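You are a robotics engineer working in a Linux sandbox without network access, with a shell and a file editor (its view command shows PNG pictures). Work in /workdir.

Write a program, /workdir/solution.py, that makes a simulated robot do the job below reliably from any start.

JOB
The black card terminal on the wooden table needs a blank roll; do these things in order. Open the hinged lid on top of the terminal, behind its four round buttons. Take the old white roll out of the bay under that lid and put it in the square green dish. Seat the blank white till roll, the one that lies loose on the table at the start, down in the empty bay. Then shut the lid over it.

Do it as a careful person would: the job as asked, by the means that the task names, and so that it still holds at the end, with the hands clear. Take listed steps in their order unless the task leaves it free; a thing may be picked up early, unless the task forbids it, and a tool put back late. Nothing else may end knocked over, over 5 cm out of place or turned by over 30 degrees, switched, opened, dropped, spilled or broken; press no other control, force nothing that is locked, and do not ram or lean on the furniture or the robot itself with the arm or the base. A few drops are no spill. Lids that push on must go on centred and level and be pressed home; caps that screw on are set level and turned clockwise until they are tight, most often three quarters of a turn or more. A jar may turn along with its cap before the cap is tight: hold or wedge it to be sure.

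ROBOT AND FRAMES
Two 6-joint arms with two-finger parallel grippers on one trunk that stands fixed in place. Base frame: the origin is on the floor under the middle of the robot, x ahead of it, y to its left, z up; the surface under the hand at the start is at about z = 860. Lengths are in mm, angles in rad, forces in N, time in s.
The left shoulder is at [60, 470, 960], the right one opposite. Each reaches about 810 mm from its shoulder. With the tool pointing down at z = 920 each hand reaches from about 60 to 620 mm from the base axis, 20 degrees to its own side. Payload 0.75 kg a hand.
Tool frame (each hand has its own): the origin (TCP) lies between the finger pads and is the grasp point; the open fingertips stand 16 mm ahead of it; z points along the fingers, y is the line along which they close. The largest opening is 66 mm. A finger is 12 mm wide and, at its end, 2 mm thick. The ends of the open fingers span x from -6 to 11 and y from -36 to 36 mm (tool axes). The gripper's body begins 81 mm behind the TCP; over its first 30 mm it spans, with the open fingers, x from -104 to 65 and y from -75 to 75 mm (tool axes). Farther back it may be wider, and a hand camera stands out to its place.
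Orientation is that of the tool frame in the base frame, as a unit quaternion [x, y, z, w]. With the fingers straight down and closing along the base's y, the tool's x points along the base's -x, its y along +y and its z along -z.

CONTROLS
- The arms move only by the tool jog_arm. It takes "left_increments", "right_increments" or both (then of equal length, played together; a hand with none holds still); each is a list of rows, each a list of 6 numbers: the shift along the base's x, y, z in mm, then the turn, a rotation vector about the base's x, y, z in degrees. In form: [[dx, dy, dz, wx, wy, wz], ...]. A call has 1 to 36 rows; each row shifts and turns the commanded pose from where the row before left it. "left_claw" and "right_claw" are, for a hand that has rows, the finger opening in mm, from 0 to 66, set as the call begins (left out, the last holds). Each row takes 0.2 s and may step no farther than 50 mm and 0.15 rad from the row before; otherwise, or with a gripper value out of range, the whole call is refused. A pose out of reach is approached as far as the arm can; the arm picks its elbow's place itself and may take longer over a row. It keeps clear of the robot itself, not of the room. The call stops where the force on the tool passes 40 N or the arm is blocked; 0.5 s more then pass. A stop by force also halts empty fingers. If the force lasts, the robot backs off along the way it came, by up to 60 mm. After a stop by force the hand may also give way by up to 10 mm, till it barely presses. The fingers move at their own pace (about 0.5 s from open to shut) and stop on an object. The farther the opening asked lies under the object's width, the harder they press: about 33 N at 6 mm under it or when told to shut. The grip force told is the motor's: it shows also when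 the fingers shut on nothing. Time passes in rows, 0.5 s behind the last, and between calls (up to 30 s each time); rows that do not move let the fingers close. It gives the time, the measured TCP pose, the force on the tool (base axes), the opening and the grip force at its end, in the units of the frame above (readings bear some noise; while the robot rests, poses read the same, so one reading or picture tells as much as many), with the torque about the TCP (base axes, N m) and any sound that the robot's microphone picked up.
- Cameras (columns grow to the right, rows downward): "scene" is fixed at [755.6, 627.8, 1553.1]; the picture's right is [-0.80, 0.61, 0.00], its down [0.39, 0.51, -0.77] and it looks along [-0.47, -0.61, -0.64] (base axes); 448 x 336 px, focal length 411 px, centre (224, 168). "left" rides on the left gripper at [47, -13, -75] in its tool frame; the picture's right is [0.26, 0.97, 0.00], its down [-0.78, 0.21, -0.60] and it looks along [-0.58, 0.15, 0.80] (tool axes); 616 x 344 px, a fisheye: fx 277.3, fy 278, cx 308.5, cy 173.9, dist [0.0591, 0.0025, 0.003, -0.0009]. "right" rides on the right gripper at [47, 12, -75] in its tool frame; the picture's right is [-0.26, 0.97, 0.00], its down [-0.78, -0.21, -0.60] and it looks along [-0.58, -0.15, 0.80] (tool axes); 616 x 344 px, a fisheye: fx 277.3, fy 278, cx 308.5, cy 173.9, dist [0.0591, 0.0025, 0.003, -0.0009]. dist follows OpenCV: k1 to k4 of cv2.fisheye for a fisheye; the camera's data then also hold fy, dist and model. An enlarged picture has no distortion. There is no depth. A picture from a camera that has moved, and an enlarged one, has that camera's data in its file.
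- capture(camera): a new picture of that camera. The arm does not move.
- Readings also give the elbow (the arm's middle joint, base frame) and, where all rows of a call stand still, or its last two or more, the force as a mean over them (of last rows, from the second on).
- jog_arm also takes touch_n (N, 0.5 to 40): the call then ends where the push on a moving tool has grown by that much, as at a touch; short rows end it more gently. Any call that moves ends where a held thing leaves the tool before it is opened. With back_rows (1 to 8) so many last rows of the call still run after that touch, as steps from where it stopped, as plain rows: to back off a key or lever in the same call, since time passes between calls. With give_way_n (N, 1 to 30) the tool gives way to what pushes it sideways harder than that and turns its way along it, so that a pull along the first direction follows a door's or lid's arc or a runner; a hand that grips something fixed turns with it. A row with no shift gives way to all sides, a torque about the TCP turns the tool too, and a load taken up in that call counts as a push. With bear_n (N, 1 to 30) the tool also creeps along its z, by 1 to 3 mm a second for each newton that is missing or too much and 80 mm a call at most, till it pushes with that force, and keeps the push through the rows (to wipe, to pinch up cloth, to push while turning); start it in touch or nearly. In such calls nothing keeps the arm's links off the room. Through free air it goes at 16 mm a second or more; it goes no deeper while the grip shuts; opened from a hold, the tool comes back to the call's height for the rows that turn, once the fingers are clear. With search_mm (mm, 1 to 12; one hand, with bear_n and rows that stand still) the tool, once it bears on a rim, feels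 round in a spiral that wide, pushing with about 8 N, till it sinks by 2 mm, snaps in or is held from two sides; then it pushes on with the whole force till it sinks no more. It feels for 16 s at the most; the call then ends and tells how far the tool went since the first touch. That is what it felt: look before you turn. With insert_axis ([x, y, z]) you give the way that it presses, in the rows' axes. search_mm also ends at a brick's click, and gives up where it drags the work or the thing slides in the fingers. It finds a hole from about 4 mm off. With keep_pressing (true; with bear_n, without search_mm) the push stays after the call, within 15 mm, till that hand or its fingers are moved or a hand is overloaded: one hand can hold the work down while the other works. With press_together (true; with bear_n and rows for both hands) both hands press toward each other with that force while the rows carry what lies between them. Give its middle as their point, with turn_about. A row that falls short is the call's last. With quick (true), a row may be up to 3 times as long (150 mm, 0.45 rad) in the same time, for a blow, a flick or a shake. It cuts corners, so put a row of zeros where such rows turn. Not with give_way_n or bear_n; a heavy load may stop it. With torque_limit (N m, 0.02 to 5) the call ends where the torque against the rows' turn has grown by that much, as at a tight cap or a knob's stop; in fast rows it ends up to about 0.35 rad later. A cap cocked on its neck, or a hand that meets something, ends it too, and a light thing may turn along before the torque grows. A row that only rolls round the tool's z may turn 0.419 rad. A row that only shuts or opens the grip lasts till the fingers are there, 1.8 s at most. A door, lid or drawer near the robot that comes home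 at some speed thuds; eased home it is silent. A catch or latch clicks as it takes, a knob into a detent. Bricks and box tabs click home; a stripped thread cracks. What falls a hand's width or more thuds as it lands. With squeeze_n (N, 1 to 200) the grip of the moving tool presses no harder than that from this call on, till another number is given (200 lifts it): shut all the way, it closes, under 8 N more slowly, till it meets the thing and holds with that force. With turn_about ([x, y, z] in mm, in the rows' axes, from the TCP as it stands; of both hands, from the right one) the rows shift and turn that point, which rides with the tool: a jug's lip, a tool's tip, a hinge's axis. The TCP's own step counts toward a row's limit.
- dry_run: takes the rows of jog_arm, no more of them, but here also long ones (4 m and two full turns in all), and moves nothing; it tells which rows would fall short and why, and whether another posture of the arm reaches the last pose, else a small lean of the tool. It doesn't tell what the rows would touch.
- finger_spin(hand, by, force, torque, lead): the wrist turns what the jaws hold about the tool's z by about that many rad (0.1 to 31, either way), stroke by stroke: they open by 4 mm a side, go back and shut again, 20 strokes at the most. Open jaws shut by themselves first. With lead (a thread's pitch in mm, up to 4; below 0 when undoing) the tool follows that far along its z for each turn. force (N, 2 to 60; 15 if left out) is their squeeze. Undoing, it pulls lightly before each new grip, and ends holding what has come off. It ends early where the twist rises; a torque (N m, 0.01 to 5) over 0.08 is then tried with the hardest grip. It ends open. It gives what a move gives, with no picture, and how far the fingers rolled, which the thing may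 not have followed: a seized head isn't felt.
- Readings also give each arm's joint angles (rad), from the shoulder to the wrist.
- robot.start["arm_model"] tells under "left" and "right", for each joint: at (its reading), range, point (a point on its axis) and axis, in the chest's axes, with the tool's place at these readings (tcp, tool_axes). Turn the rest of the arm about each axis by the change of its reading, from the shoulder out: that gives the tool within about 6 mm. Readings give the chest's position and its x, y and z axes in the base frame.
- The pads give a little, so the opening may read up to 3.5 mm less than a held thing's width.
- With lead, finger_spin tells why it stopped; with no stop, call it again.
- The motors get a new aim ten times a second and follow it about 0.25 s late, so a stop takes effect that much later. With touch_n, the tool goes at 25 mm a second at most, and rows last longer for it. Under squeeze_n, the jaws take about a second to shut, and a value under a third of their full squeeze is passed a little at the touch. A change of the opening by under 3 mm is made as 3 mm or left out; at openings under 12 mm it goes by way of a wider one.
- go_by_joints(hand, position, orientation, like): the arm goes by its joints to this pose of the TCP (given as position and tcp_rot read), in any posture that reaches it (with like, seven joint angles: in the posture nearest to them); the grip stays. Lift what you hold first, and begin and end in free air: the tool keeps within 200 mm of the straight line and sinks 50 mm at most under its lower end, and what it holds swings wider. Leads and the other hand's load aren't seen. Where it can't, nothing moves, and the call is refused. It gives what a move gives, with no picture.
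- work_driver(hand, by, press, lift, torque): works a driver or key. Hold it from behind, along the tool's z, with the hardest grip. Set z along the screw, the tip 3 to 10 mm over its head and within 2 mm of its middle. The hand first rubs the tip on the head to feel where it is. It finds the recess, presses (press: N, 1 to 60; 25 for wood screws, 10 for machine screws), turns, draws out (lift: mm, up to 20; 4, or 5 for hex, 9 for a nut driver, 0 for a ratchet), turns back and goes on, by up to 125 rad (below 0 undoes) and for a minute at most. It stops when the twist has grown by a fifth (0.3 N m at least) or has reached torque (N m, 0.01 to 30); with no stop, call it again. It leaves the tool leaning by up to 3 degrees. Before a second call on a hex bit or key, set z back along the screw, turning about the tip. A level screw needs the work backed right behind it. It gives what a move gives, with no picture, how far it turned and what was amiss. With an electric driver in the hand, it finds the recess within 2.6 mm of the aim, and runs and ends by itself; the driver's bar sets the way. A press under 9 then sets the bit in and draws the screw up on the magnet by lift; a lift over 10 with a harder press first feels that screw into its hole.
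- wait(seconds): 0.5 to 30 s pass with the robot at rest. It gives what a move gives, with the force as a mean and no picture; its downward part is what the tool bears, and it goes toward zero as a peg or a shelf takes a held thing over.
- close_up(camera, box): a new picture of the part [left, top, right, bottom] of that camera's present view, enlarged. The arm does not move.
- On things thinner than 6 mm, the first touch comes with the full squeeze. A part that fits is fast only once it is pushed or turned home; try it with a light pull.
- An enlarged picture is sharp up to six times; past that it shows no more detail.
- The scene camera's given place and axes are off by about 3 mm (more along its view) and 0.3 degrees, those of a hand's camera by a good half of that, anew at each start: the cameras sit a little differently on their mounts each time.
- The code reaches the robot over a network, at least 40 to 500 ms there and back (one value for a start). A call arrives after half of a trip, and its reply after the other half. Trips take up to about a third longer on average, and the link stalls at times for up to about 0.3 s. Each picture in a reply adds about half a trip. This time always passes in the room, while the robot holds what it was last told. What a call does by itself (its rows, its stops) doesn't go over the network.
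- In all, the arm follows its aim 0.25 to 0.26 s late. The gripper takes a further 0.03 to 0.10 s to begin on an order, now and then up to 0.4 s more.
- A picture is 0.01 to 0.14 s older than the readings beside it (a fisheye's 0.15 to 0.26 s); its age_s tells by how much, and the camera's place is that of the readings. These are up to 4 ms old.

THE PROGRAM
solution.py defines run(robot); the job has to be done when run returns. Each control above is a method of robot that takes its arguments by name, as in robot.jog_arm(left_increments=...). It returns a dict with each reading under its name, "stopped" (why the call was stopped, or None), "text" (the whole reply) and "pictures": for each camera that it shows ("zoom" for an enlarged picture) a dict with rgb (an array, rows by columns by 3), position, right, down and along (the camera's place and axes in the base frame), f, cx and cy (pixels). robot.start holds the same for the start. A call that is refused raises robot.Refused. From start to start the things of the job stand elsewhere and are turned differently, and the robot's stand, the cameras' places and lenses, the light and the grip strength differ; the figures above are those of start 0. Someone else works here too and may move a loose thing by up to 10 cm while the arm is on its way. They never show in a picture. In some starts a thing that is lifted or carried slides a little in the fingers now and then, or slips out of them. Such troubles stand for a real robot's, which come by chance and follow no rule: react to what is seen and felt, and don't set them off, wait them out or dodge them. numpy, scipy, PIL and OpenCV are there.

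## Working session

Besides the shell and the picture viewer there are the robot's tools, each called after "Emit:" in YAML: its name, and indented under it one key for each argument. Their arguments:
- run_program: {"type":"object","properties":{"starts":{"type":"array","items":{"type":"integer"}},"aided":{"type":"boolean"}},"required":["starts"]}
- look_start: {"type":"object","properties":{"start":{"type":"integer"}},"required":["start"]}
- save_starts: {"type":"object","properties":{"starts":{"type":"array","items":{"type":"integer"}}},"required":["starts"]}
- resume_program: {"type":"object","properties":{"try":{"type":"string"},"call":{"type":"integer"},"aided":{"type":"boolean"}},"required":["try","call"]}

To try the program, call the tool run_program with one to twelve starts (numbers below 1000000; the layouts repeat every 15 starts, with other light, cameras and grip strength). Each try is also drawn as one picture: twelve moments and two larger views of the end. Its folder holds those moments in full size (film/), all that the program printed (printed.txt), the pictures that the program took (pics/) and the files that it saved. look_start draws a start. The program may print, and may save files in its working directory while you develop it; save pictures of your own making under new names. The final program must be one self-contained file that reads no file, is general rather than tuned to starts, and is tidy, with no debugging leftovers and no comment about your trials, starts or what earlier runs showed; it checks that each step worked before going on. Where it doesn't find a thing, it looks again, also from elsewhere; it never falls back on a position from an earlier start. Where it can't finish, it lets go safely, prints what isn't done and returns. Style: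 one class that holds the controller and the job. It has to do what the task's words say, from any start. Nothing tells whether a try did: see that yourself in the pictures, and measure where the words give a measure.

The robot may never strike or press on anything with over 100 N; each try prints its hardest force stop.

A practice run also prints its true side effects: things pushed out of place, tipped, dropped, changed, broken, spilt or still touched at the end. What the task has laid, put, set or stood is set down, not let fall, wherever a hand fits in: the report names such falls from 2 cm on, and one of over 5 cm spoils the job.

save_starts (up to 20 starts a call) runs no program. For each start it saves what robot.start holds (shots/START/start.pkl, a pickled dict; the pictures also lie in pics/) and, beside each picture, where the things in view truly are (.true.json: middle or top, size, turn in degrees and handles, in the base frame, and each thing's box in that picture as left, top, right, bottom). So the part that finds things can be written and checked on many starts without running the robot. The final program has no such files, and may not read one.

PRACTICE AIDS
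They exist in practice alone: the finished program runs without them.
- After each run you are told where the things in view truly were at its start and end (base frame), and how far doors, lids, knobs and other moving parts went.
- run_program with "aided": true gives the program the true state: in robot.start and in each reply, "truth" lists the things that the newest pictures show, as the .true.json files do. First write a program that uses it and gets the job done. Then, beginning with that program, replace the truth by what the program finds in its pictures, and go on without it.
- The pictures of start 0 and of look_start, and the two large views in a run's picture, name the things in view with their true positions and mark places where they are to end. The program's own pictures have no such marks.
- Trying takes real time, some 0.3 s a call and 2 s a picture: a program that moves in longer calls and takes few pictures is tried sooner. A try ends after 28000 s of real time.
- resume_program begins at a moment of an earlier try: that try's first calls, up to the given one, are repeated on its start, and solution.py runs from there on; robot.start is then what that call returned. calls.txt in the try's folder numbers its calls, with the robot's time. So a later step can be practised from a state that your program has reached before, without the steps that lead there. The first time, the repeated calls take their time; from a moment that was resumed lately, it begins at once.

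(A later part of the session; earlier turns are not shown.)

View /workdir/start0/pics/000_scene.png

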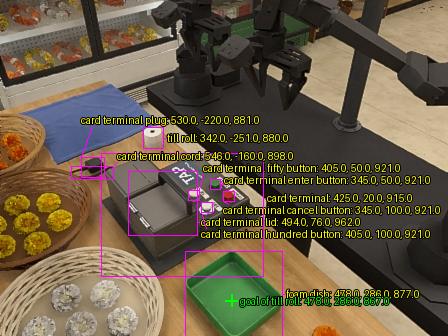

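```bash
cd /workdir; ls runs/004_start0/pics | head -80; cat dev/mont.py; python3 dev/mont.py m_scene.png 4 1 $(for i in $(seq 0 14); do ls shots/$i/pics/*scene.png; done); cat shots/0/pics/000_scene.true.json | head -c 5000
```

```text
000_left.json
000_left.png
000_right.json
000_right.png
000_scene.json
000_scene.png
005_left.json
005_left.png
006_zoom.json
006_zoom.png
008_left.json
008_left.png
009_zoom.json
009_zoom.png
011_left.json
011_left.png
012_zoom.json
012_zoom.png
014_left.json
014_left.png
015_zoom.json
015_zoom.png
018_zoom.json
018_zoom.png
020_zoom.json
020_zoom.png
022_zoom.json
022_zoom.png
024_zoom.json
024_zoom.png
027_zoom.json
027_zoom.png
028_left.json
028_left.png
031_zoom.json
031_zoom.png
035_zoom.json
035_zoom.png
037_zoom.json
037_zoom.png
039_zoom.json
039_zoom.png
042_zoom.json
042_zoom.png
043_left.json
043_left.png
046_zoom.json
046_zoom.png
049_left.json
049_left.png
051_left.json
051_left.png
052_zoom.json
052_zoom.png
054_zoom.json
054_zoom.png
import sys
from PIL import Image, ImageDraw
def mont(files,out,cols=2,scale=1.0):
    ims=[Image.open(f).convert('RGB') for f in files]
    ims=[i.resize((int(i.width*scale),int(i.height*scale)),Image.BICUBIC) for i in ims]
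    W=max(i.width for i in ims);H=max(i.height for i in ims)
    rows=(len(ims)+cols-1)//cols
    m=Image.new('RGB',(W*cols,H*rows))
    for k,(i,f) in enumerate(zip(ims,files)):
        m.paste(i,((k%cols)*W,(k//cols)*H))
        ImageDraw.Draw(m).text(((k%cols)*W+3,(k//cols)*H+3),'/'.join(f.split('/')[-3::2]),fill=(0,255,255))
    m.save(out)
if __name__=='__main__':
    mont(sys.argv[4:],sys.argv[1],int(sys.argv[2]),float(sys.argv[3]))
{"time_s": 0.0, "things": [{"name": "card terminal lid", "centre": [494.0, 76.0, 962.0], "handles": [[467.0, 76.0, 998.0]], "moves": "turns", "axis": [0.0, 1.0, 0.0], "pivot": [550.0, 20.0, 964.0], "now": -0.0, "shut_open": [0.0, 100.0], "box": [128, 171, 197, 235]}, {"name": "foam dish", "centre": [478.0, 286.0, 877.0], "size": [150.0, 125.0, 35.0], "yaw": 92.0, "tilt": 0, "foot_top_z": [860.0, 895.0], "box": [185, 251, 282, 336]}, {"name": "till roll", "centre": [342.0, -251.0, 880.0], "size": [50.0, 50.0, 40.0], "yaw": 180.0, "tilt": 0, "foot_top_z": [860.0, 900.0], "box": [143, 127, 163, 148]}, {"name": "card terminal cancel button", "centre": [345.0, 100.0, 921.0], "handles": [[345.0, 100.0, 925.0]], "moves": "slides", "axis": [0.0, 0.0, -1.0], "now": -0.0, "shut_open": [0.0, 6.0], "box": [223, 191, 234, 201]}, {"name": "card terminal enter button", "centre": [345.0, 50.0, 921.0], "handles": [[345.0, 50.0, 925.0]], "moves": "slides", "axis": [0.0, 0.0, -1.0], "now": -0.0, "shut_open": [0.0, 6.0], "box": [210, 179, 220, 189]}, {"name": "card terminal hundred button", "centre": [405.0, 100.0, 921.0], "handles": [[405.0, 100.0, 925.0]], "moves": "slides", "axis": [0.0, 0.0, -1.0], "now": -0.0, "shut_open": [0.0, 6.0], "box": [201, 202, 212, 212]}, {"name": "card terminal fifty button", "centre": [405.0, 50.0, 921.0], "handles": [[405.0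, 50.0, 925.0]], "moves": "slides", "axis": [0.0, 0.0, -1.0], "now": -0.0, "shut_open": [0.0, 6.0], "box": [188, 190, 199, 200]}, {"name": "card terminal", "centre": [425.0, 20.0, 915.0], "size": [270.0, 280.0, 110.0], "yaw": -90.0, "tilt": 0, "foot_top_z": [860.0, 970.0], "box": [101, 153, 263, 276]}, {"name": "card terminal cord", "centre": [546.0, -160.0, 898.0], "corners": [[505.0, -98.0, 880.0], [567.0, -221.0, 894.0], [598.0, -212.0, 901.0], [505.0, -98.0, 880.0]], "top_z": 930.0, "box": [71, 166, 113, 179]}, {"name": "card terminal plug", "centre": [530.0, -220.0, 881.0], "size": [36.0, 40.0, 43.0], "yaw": 90.0, "tilt": 0, "foot_top_z": [860.0, 903.0], "box": [81, 157, 104, 177]}]}
```

View /workdir/m_scene.png

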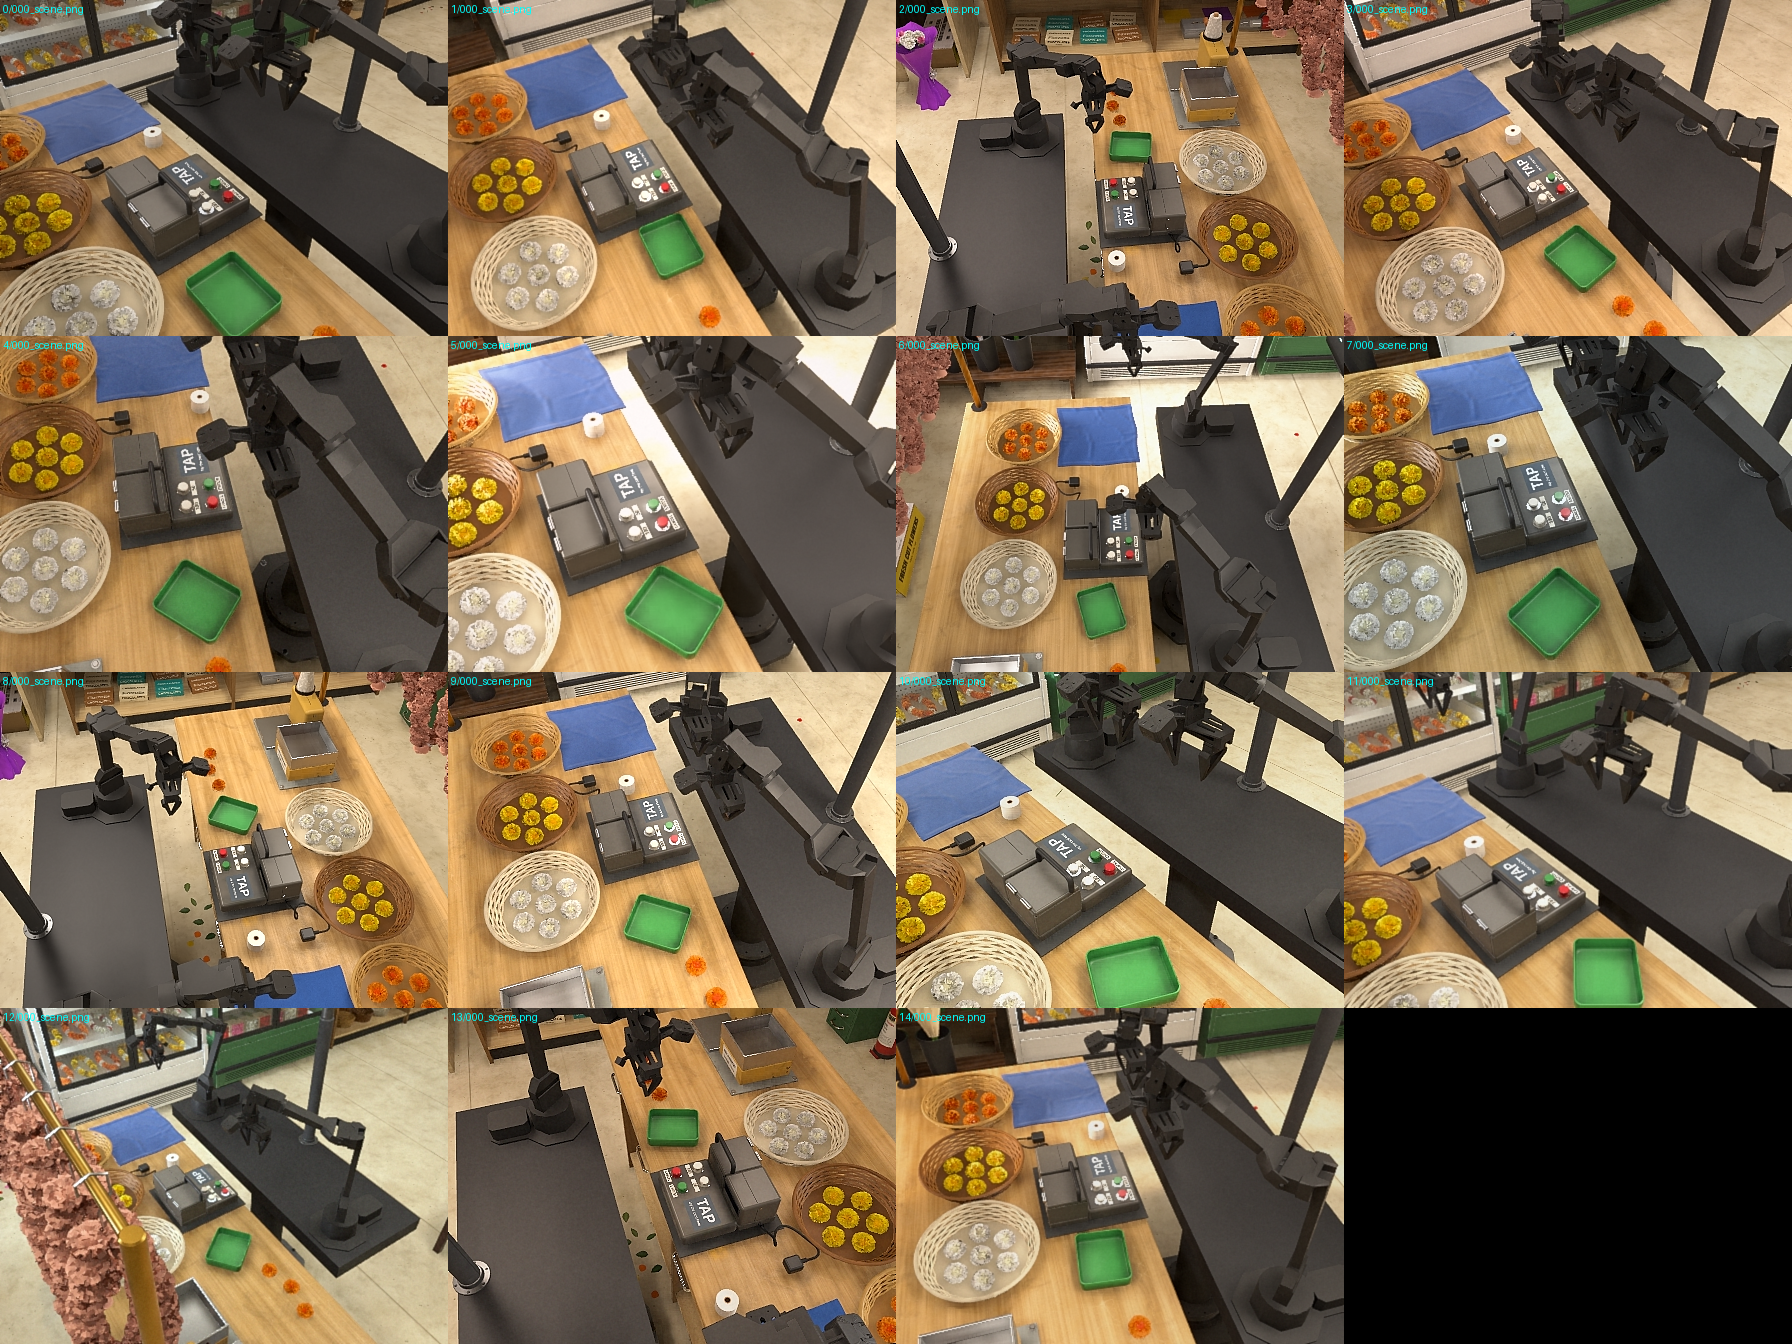

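```bash
cd /workdir; ls runs/006_start0/pics | grep png; cat dev/e4.py; python3 dev/mont.py m.png 3 1 runs/004_start0/pics/{005_left,011_left,043_left,046_zoom,049_left,051_left,052_zoom,054_zoom,027_zoom}.png; python3 dev/mont.py m2.png 3 1 $(ls runs/006_start0/pics/*.png | tail -12)
```

```text
055_scene.png
056_zoom.png
057_zoom.png
059_left.png
060_zoom.png
062_left.png
063_zoom.png
066_left.png
067_zoom.png
069_left.png
070_zoom.png
073_left.png
074_zoom.png
076_left.png
077_zoom.png
def run(robot):
    x=X(robot)
    rep=x.cap('scene'); x.sc=rep['pictures']['scene']
    x.zoom([490,75,940],150); x.zoom([440,40,920],320)
    def hz(P,size):
        c=x.cap('left')['pictures']['left']
        M=np.array([c['right'],c['down'],c['along']]);Q=M@(np.array(P)-c['position']);r=np.hypot(Q[0],Q[1]);th=np.arctan2(r,Q[2])
        u=c['cx']+c['f']*th*Q[0]/r;v=c['cy']+c['f']*th*Q[1]/r;h=c['f']*size/2/np.linalg.norm(Q)
        x.rec('zoom',robot.close_up(camera='left',box=[int(max(0,u-h)),int(max(0,v-h)),int(min(616,u+h)),int(min(344,v+h))]))
    x.go('left',[400,150,1080],frame([0.4,-0.4,-1],[1,-1,0]),tag='a',hold=2)
    hz([400,60,920],220)
    x.go('left',[480,70,1050],frame([0.4,-0.4,-1],[1,-1,0]),tag='b',hold=2)
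    hz([490,75,940],170)
    x.go('left',[400,40,1050],frame([0.3,-0.5,-1],[0.3,-1,0]),tag='c',hold=2)
    hz([380,20,910],220)
    x.go('left',[490,60,1010],frame([0.3,-0.5,-1],[0.3,-1,0]),tag='d',hold=2)
    hz([490,75,940],170)
    x.go('left',[450,90,1040],frame([0.3,-0.3,-1],[-1,-0.3,0]),tag='e',hold=2)
    hz([500,75,940],170)
    x.go('left',[350,30,1040],frame([0.3,-0.3,-1],[-1,-0.3,0]),tag='f',hold=2)
    hz([385,20,910],250)
    x.save()
```

View /workdir/m.png

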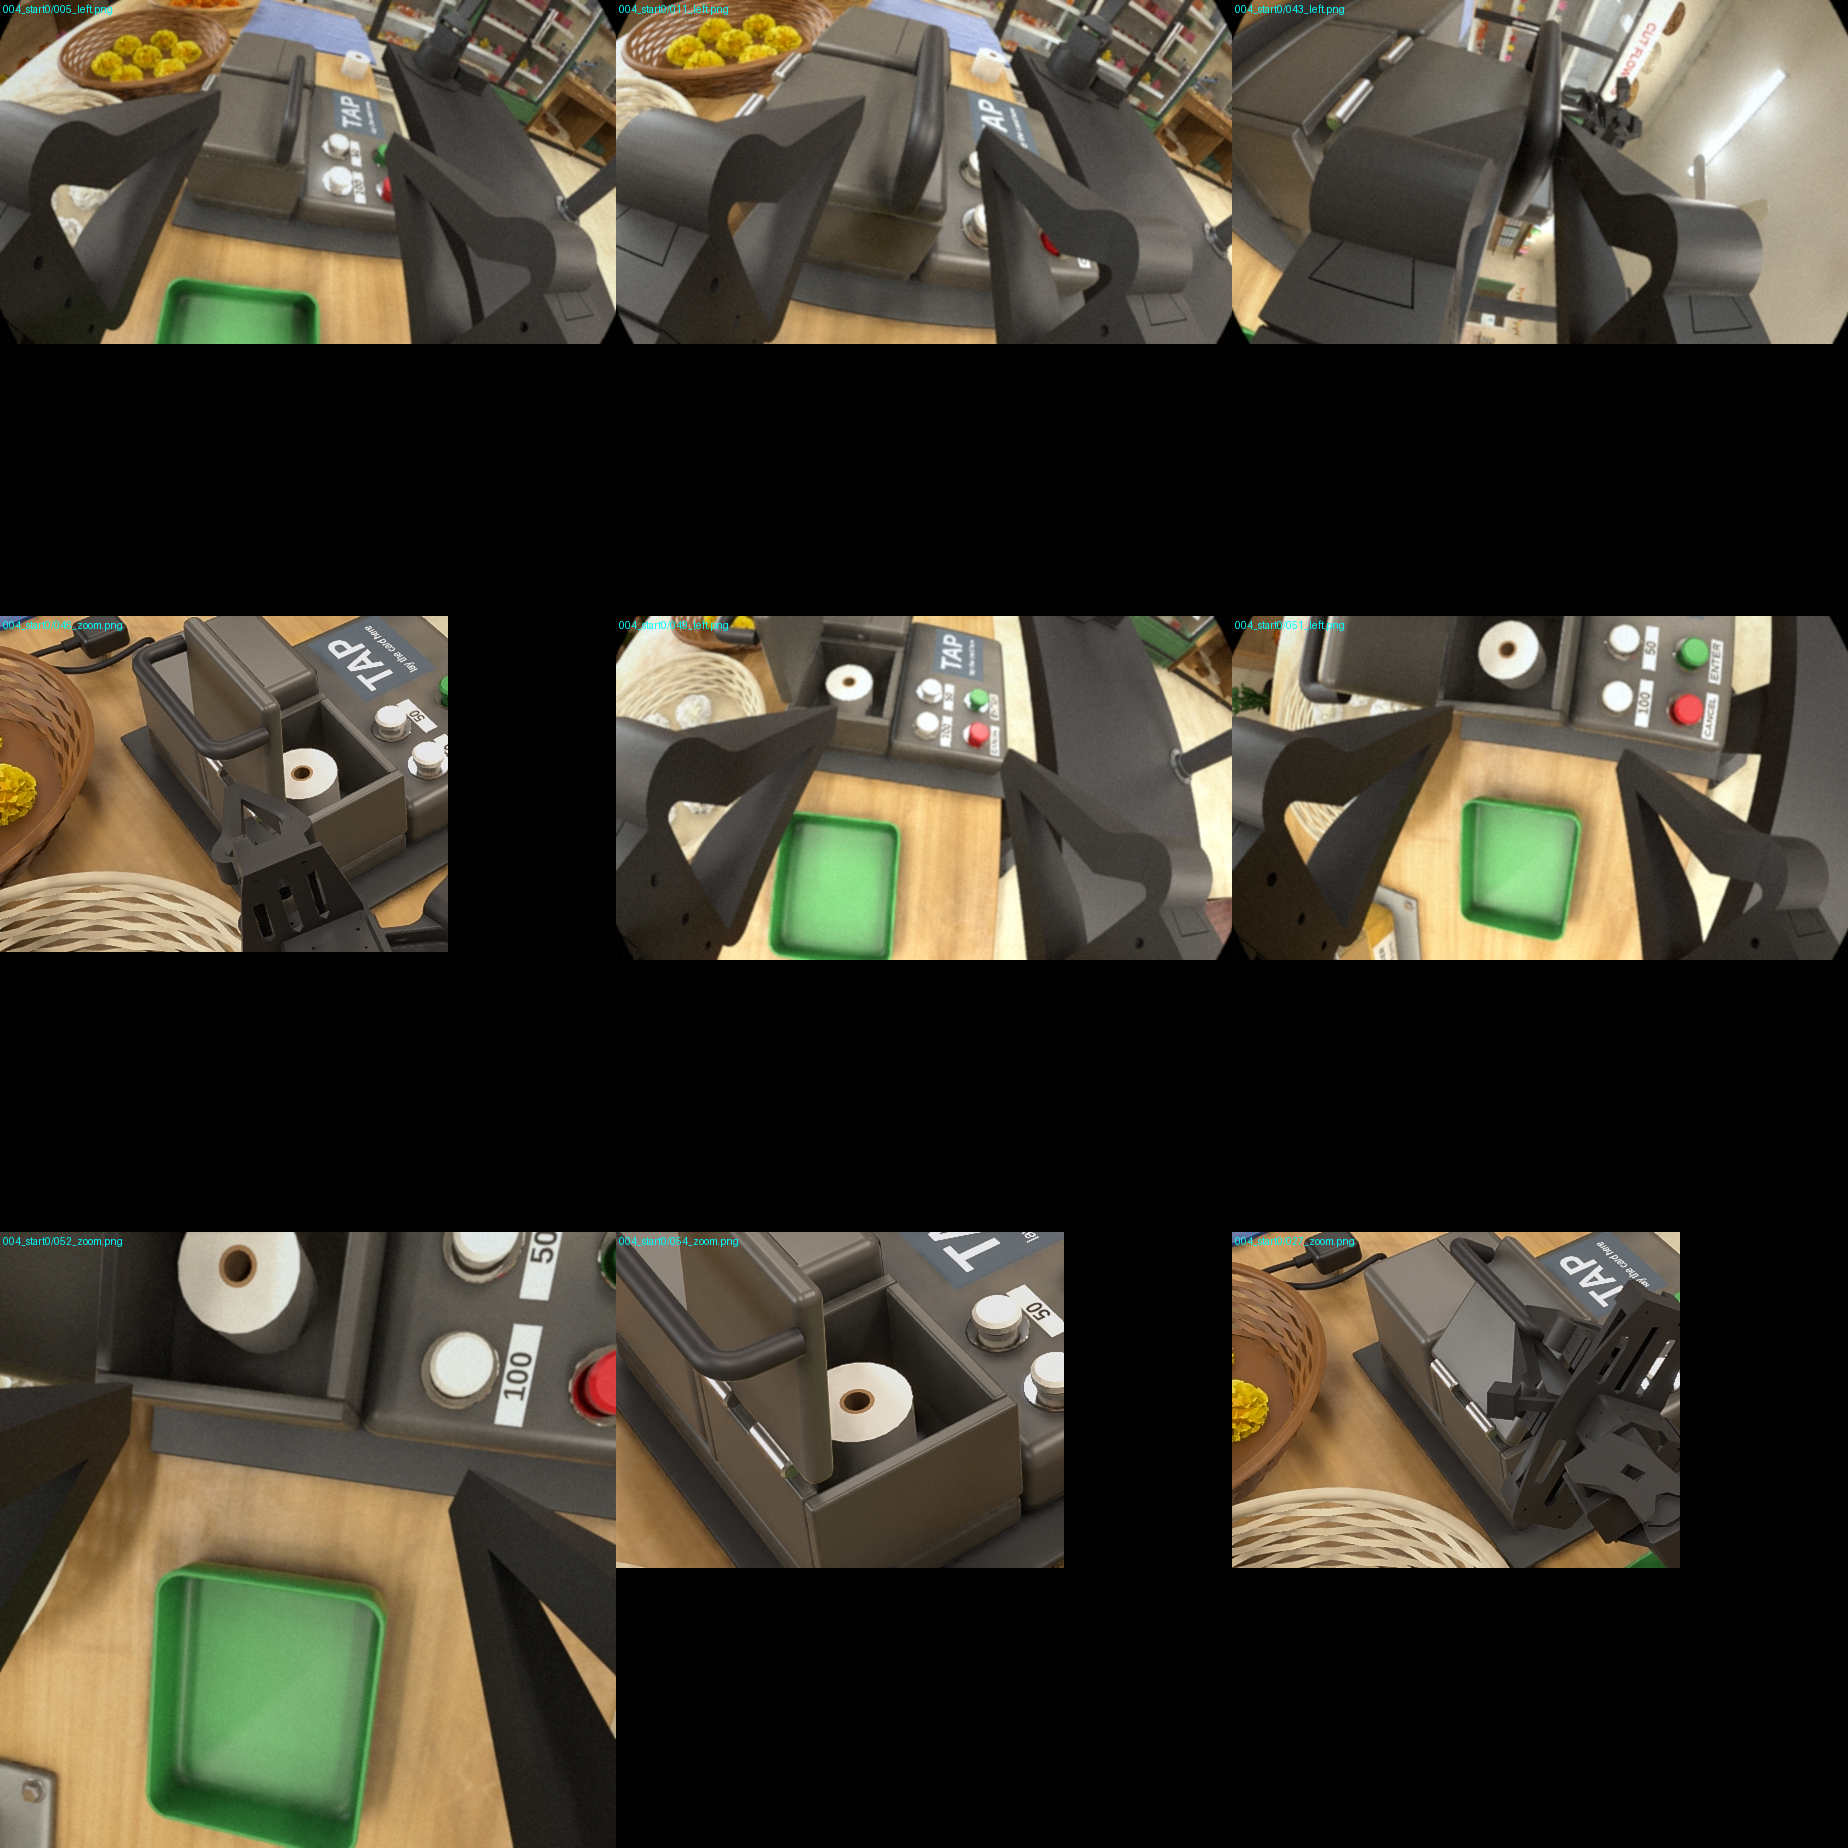

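View /workdir/m2.png

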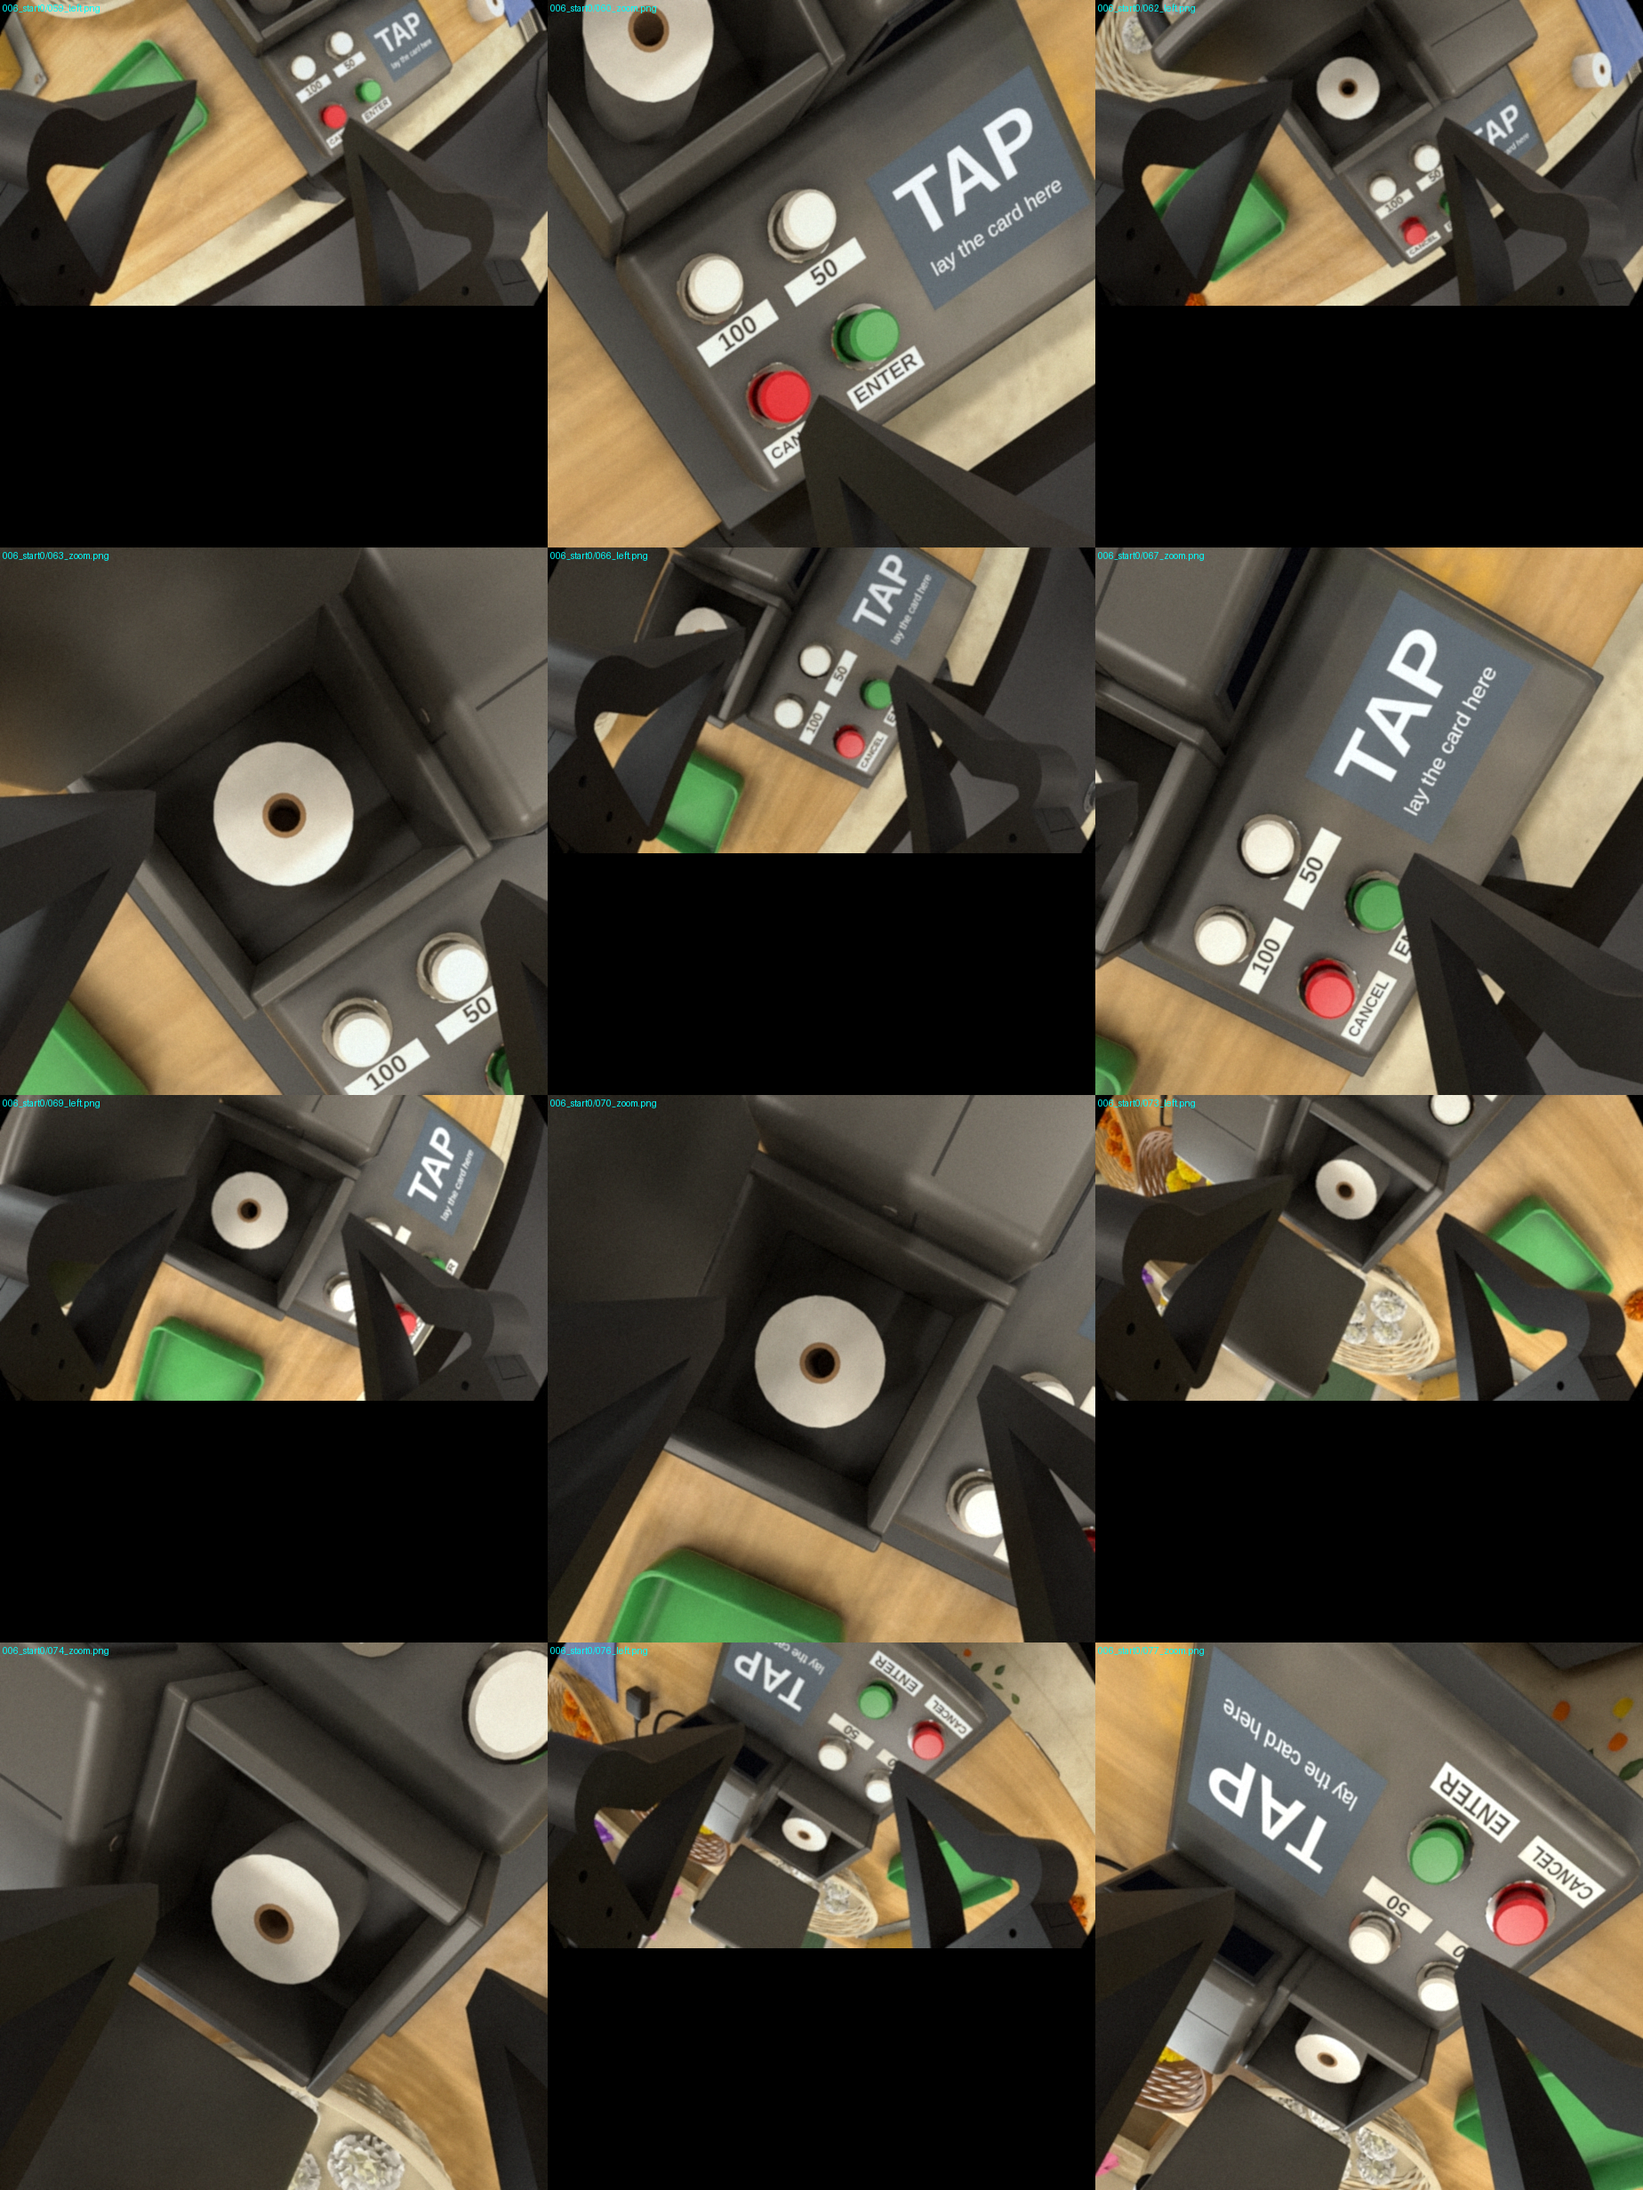

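```bash
cd /workdir; cat dev/e1.py dev/e3.py | head -80; ls runs/002_start0/pics runs/003_start0/pics runs/005_start0/pics | grep png | tr '\n' ' '
```

```text
def run(robot):
    x=X(robot)
    T={t['name']:t for t in robot.start['truth']} if isinstance(robot.start['truth'],list) else robot.start['truth']
    print(robot.start['truth'])
    b=T['card terminal']['box'] if 'box' in T['card terminal'] else None
    rep=x.rec('zoom',robot.close_up(camera='scene',box=[95,140,275,280])); print(rep['text'], rep.keys(), {k:(v if k!='rgb' else v.shape) for k,v in rep['pictures']['zoom'].items()})
    rep=x.rec('zoom',robot.close_up(camera='scene',box=[115,160,205,240]))
    rep=x.go('right',[280,-300,1156],DOWN,tag='park'); print(rep['text']); print(rep.keys())
    x.go('left',[400,76,1100],DOWN,tag='a')
    x.go('left',[400,76,1100],DOWN,tag='a2')
    x.rec('cap',robot.capture(camera='left'))
    x.go('left',[450,76,1060],DOWN,tag='b')
    x.rec('cap',robot.capture(camera='left'))
    rep=x.rec('zoom',robot.close_up(camera='left',box=[150,20,450,220]));print(rep['text'], rep.keys(), {k:(v if k!='rgb' else v.shape) for k,v in rep['pictures']['zoom'].items()})
    x.go('left',[380,76,1020],Rot.from_euler('y',-25,degrees=True)*DOWN,tag='c')
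    x.rec('cap',robot.capture(camera='left'))
    rep=x.rec('w',robot.wait(seconds=1));print(rep['text'])
    rep=x.rec('z',robot.jog_arm(left_increments=[[0]*6]));print(rep['text'])
    rep=x.rec('z',robot.jog_arm(left_increments=[[0]*6]));print(rep['text'])
    print(robot.dry_run(left_increments=[[200,0,0,0,0,0]])['text'])
    x.save()
def run(robot):
    x=X(robot)
    x.go('right',[280,-350,1156],DOWN,tag='park')
    c=robot.start['pictures']['scene']['position']
    P=np.array([480,340,1090.]); v=(P-c)/np.linalg.norm(P-c)
    z=np.array([0.3,-0.6,-0.2]); z=np.array([0,0,-1.]); z-=v*(z@v); z/=np.linalg.norm(z)
    z=np.cross(v,[0,0,1]); z/=np.linalg.norm(z)
    if z[0]<0: z=-z
    R=frame(z,-v)
    x.go('left',[380,300,1150],frame([0.5,-0.4,-0.7],[0,0,1]),tag='via')
    x.go('left',P,R,tag='face',hold=2)
    x.zoom(P-R.apply([0,0,50]),260); x.zoom(P-R.apply([0,0,20]),150)
    x.grip('left',50); x.zoom(P-R.apply([0,0,20]),150)
    x.grip('left',66)
    R2=R*Rot.from_euler('z',90,degrees=True)
    x.go('left',P,R2,tag='side',hold=2)
    x.zoom(P-R.apply([0,0,50]),300); x.zoom(P-R.apply([0,0,20]),150)
    R0=frame([0.35,-0.35,-1],[-1,1,0])
    P0=np.array([470,120,1060.])
    x.go('left',[400,250,1120],R0,tag='via')
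    x.go('left',P0,R0,tag='p0')
    rng=np.random.default_rng(0)
    for k in range(24):
        d=rng.normal(size=3)*(15 if k<8 else 3)
        if k>=16: d=np.zeros(3); d[(k//2)%3]=4*(1 if k%2 else -1)
        x.go('left',P0+d,R0,tag='m%d'%k)
        if k%4==0:
            rep=x.rec('w',robot.wait(seconds=1.0)); print('   wait',np.array(rep['left_position'])-P0-d,rep['left_force'])
    x.grip('left',30);x.grip('left',66)
    x.save()
000_left.png 000_right.png 000_scene.png 001_zoom.png 002_zoom.png 006_left.png 009_left.png 010_zoom.png 012_left.png 000_left.png 000_right.png 000_scene.png 005_left.png 006_zoom.png 008_left.png 009_zoom.png 011_left.png 012_zoom.png 000_left.png 000_right.png 000_scene.png 005_zoom.png 006_zoom.png 008_zoom.png 012_zoom.png 013_zoom.png 
```

```bash
cd /workdir; python3 dev/mont.py m.png 2 2 runs/005_start0/pics/{005_zoom,008_zoom,012_zoom,013_zoom}.png
```

```text
(no output)
```

View /workdir/m.png

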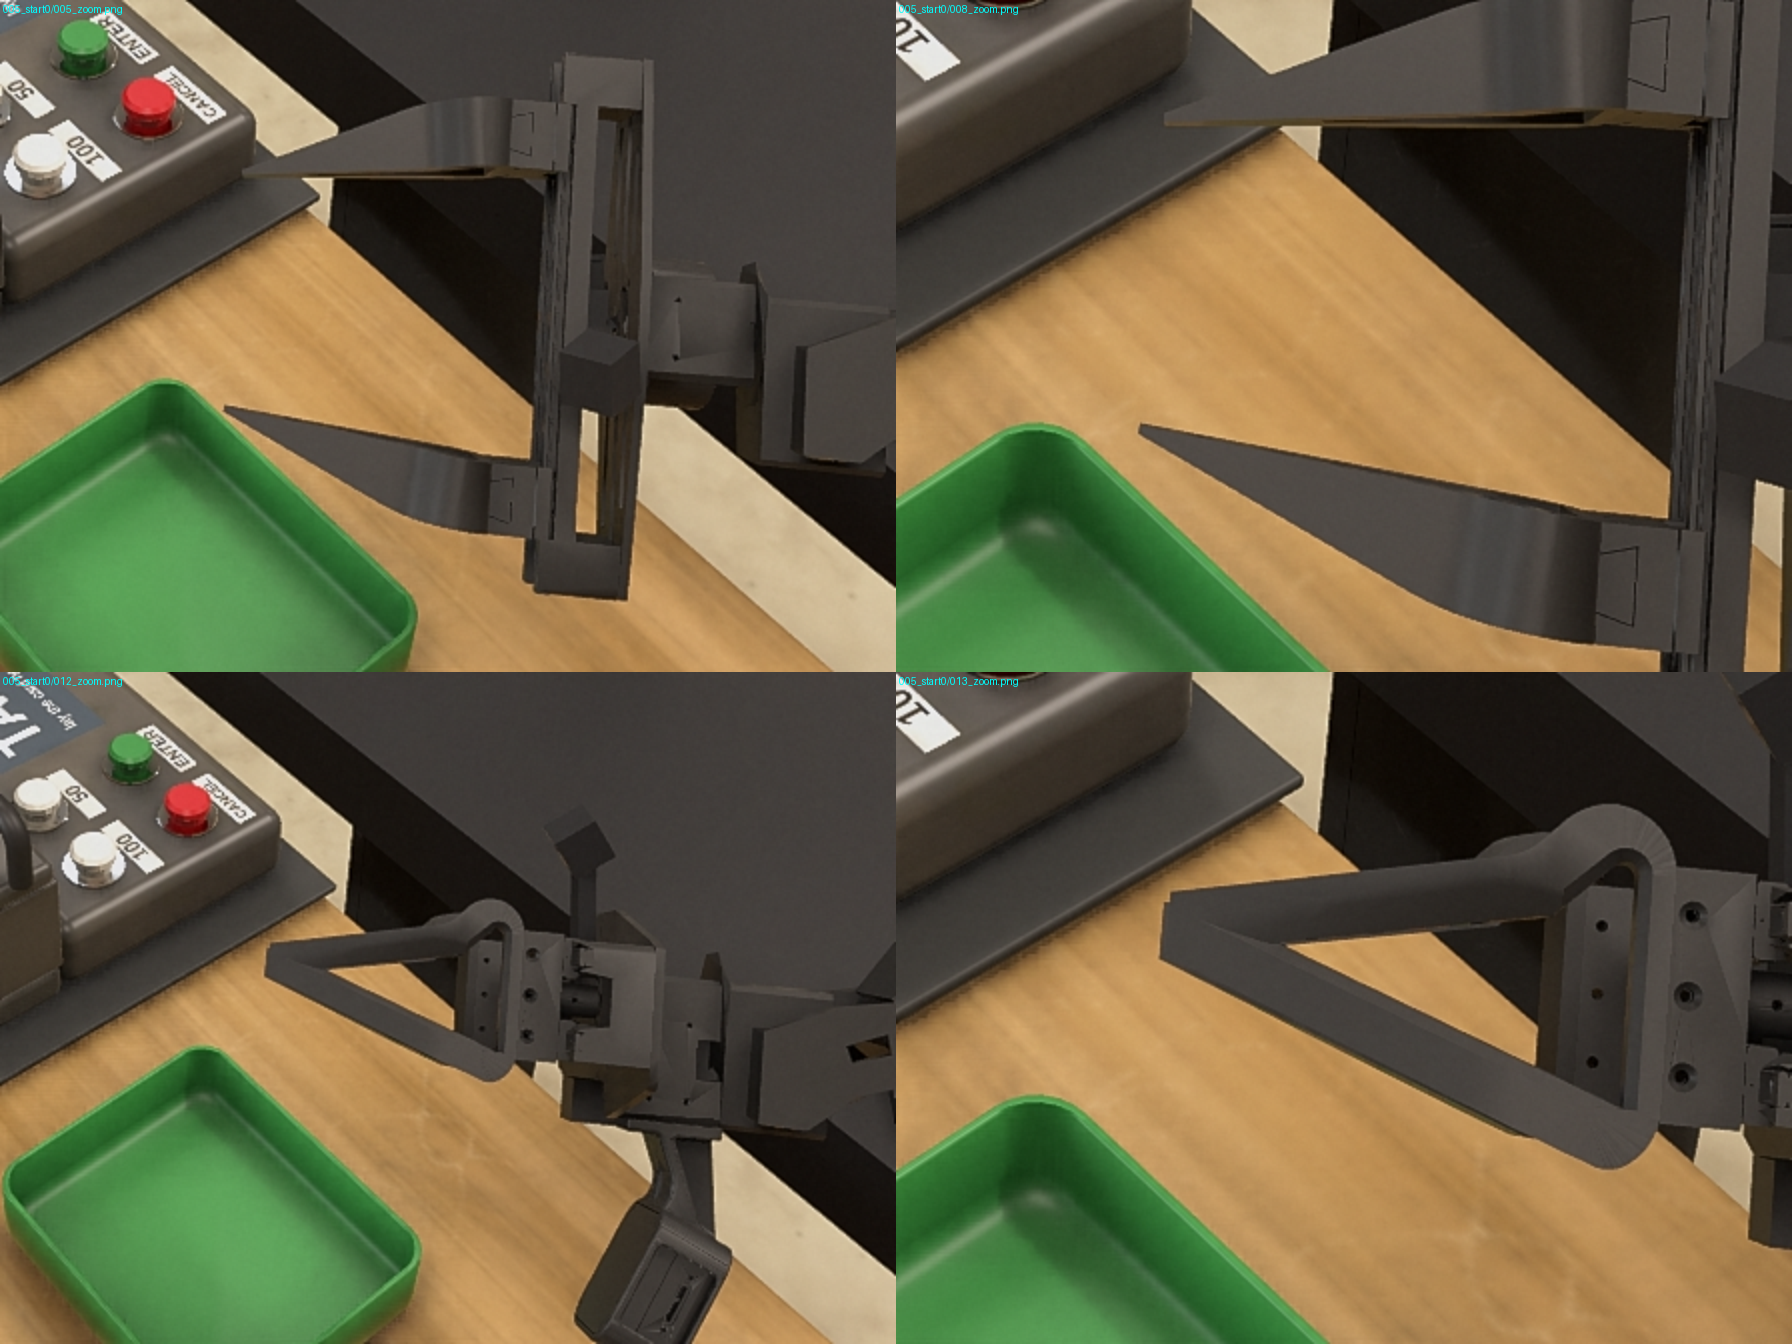

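```bash
cd /workdir; cat > dev/opt2.py <<'EOF'
import numpy as np
from scipy.spatial.transform import Rotation as Rot
np.set_printoptions(precision=1, suppress=True, linewidth=200)
def frame(z,xhint):
    z=np.array(z,float);z/=np.linalg.norm(z);x=np.array(xhint,float);x-=z*(x@z);x/=np.linalg.norm(x);return np.c_[x,np.cross(z,x),z]
def line(pts,step=2.5):
    pts=np.array(pts,float);out=[]
    for a,b in zip(pts,pts[1:]):
        n=int(np.ceil(np.linalg.norm(b-a)/step)); out+=[a+(b-a)*t for t in np.linspace(0,1,n+1)]
    return np.array(out)
def gripper(w):
    G={}
    f=[]
    for s in (1,-1):
        for k in (0,.5,1):
            f.append(line([(0.5+10*k,s*(w/2+2),16),(-21.5+43*k,s*(w/2+26),-36),(-30+56*k,s*(w/2+28.5),-56),(-25+40*k,s*(w/2+28.5),-81)]))
    G['finger']=np.vstack(f)
    G['rail']=np.vstack([line([(-25,-75,z),(15,-75,z),(15,75,z),(-25,75,z),(-25,-75,z)],4) for z in (-81,-97,-113)])
    G['cam']=np.vstack([line([(44,y,-72),(62,y,-82),(52,y,-98),(36,y,-88),(44,y,-72)],4) for y in (-22,-13,-4)])
    G['d405']=np.vstack([line([(-106,y,-92),(-68,y,-113),(-84,y,-142),(-125,y,-120),(-106,y,-92)],4) for y in (-21,-10,0,10,21)])
    return G
def sd(P,lo,hi):
    q=np.maximum(np.array(lo)-P,P-np.array(hi)); return np.linalg.norm(np.maximum(q,0),axis=1)+np.minimum(q.max(1),0)
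def clear(p,R,G,lid=98):
    out={}
    for k,g in G.items():
        P=p+g@R.T
        L=Rot.from_euler('y',-lid,degrees=True).apply(P-[52.5,0,964])
        out[k+'-lid']=sd(L,(-104,-52,-11),(0,52,1.5)).min()
        out[k+'-bar']=sd(L,(-89,-53,0),(-77,53,40)).min()
        out[k+'-block']=sd(P,(-54,-163,860),(56,-53,970)).min()
        if k=='finger':
            Q=P[P[:,2]<965]
            d=np.minimum(45-np.abs(Q[:,0]),46-np.abs(Q[:,1])); h=np.maximum(Q[:,2]-952.5,0)
            out['rim']=np.where(h>0,np.hypot(np.maximum(d,0),h),d).min()
    return out
def best(sh,hg,w=56,cam=1,reach=598,lid=98,off=(0,0)):
    out=[];G=gripper(w)
    for yaw in range(-90,11,5):
      u=np.array([np.cos(np.radians(yaw)),np.sin(np.radians(yaw)),0])
      for tilt in range(0,45,2):
        t=np.radians(tilt);z=u*np.sin(t)+[0,0,-np.cos(t)];R=frame(z,cam*u)
        low=np.array([0.5,0,16]) if (cam>0)==(tilt>=0) else np.array([10.5,0,16])
        c=np.array([5.5,0,13]);p=-R@c+[off[0],off[1],0]; p[2]=938-hg-(R@low)[2]
        if np.linalg.norm(p-200*z-sh)>reach: continue
        C=clear(p,R,G,lid);k=min(C,key=C.get)
        out.append((round(float(C[k]),1),yaw,tilt,k))
    return sorted(out)[::-1][:3]
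if __name__=='__main__':
  for lid in (98,):
    for name,b,sy in [('2',(497.5,125),470),('0',(497.5,75),470),('1',(497.5,25),470),('8',(547.5,75),470),('10',(547.5,25),470),('4',(497.5,-25),470)]:
        sh=np.array([60-b[0],sy-b[1],960])
        for cam in (1,-1):
            print(lid,name,'cam far ' if cam>0 else 'cam near',[ (hg,best(sh,hg,cam=cam,lid=lid)[0]) for hg in (6,9,12)])
EOF
python3 dev/opt2.py
```

```text
98 2 cam far  [(6, (4.1, 0, 6, 'finger-block')), (9, (3.0, -5, 6, 'rim')), (12, (1.7, 0, 6, 'finger-block'))]
98 2 cam near [(6, (3.7, -5, 18, 'rim')), (9, (1.8, -5, 20, 'rim')), (12, (0.4, -5, 22, 'rim'))]
98 0 cam far  [(6, (4.1, -5, 8, 'rim')), (9, (3.0, -5, 6, 'rim')), (12, (1.7, 0, 6, 'finger-block'))]
98 0 cam near [(6, (3.7, -5, 18, 'rim')), (9, (1.8, -5, 20, 'rim')), (12, (0.4, -5, 22, 'rim'))]
98 1 cam far  [(6, (1.9, -5, 20, 'rim')), (9, (0.7, -5, 18, 'rim')), (12, (-0.5, -5, 18, 'rim'))]
98 1 cam near [(6, (3.2, -40, 20, 'rim')), (9, (1.5, -5, 22, 'rim')), (12, (0.4, -5, 22, 'rim'))]
98 8 cam far  [(6, (2.4, -5, 18, 'rim')), (9, (0.7, -5, 18, 'rim')), (12, (-0.5, -5, 18, 'rim'))]
98 8 cam near [(6, (3.2, -40, 20, 'rim')), (9, (1.5, -5, 22, 'rim')), (12, (0.4, -5, 22, 'rim'))]
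98 10 cam far  [(6, (-0.8, -5, 30, 'rim')), (9, (-2.2, 0, 34, 'rim')), (12, (-3.2, 0, 32, 'rim'))]
98 10 cam near [(6, (1.6, -45, 26, 'rim')), (9, (-0.2, -45, 26, 'rim')), (12, (-2.1, 0, 36, 'finger-block'))]
98 4 cam far  [(6, (-1.3, 0, 38, 'rim')), (9, (-4.2, 0, 38, 'rim')), (12, (-5.9, -90, 34, 'finger-lid'))]
98 4 cam near [(6, (1.6, -45, 26, 'rim')), (9, (-0.2, -45, 26, 'rim')), (12, (-3.0, 0, 40, 'rim'))]
```

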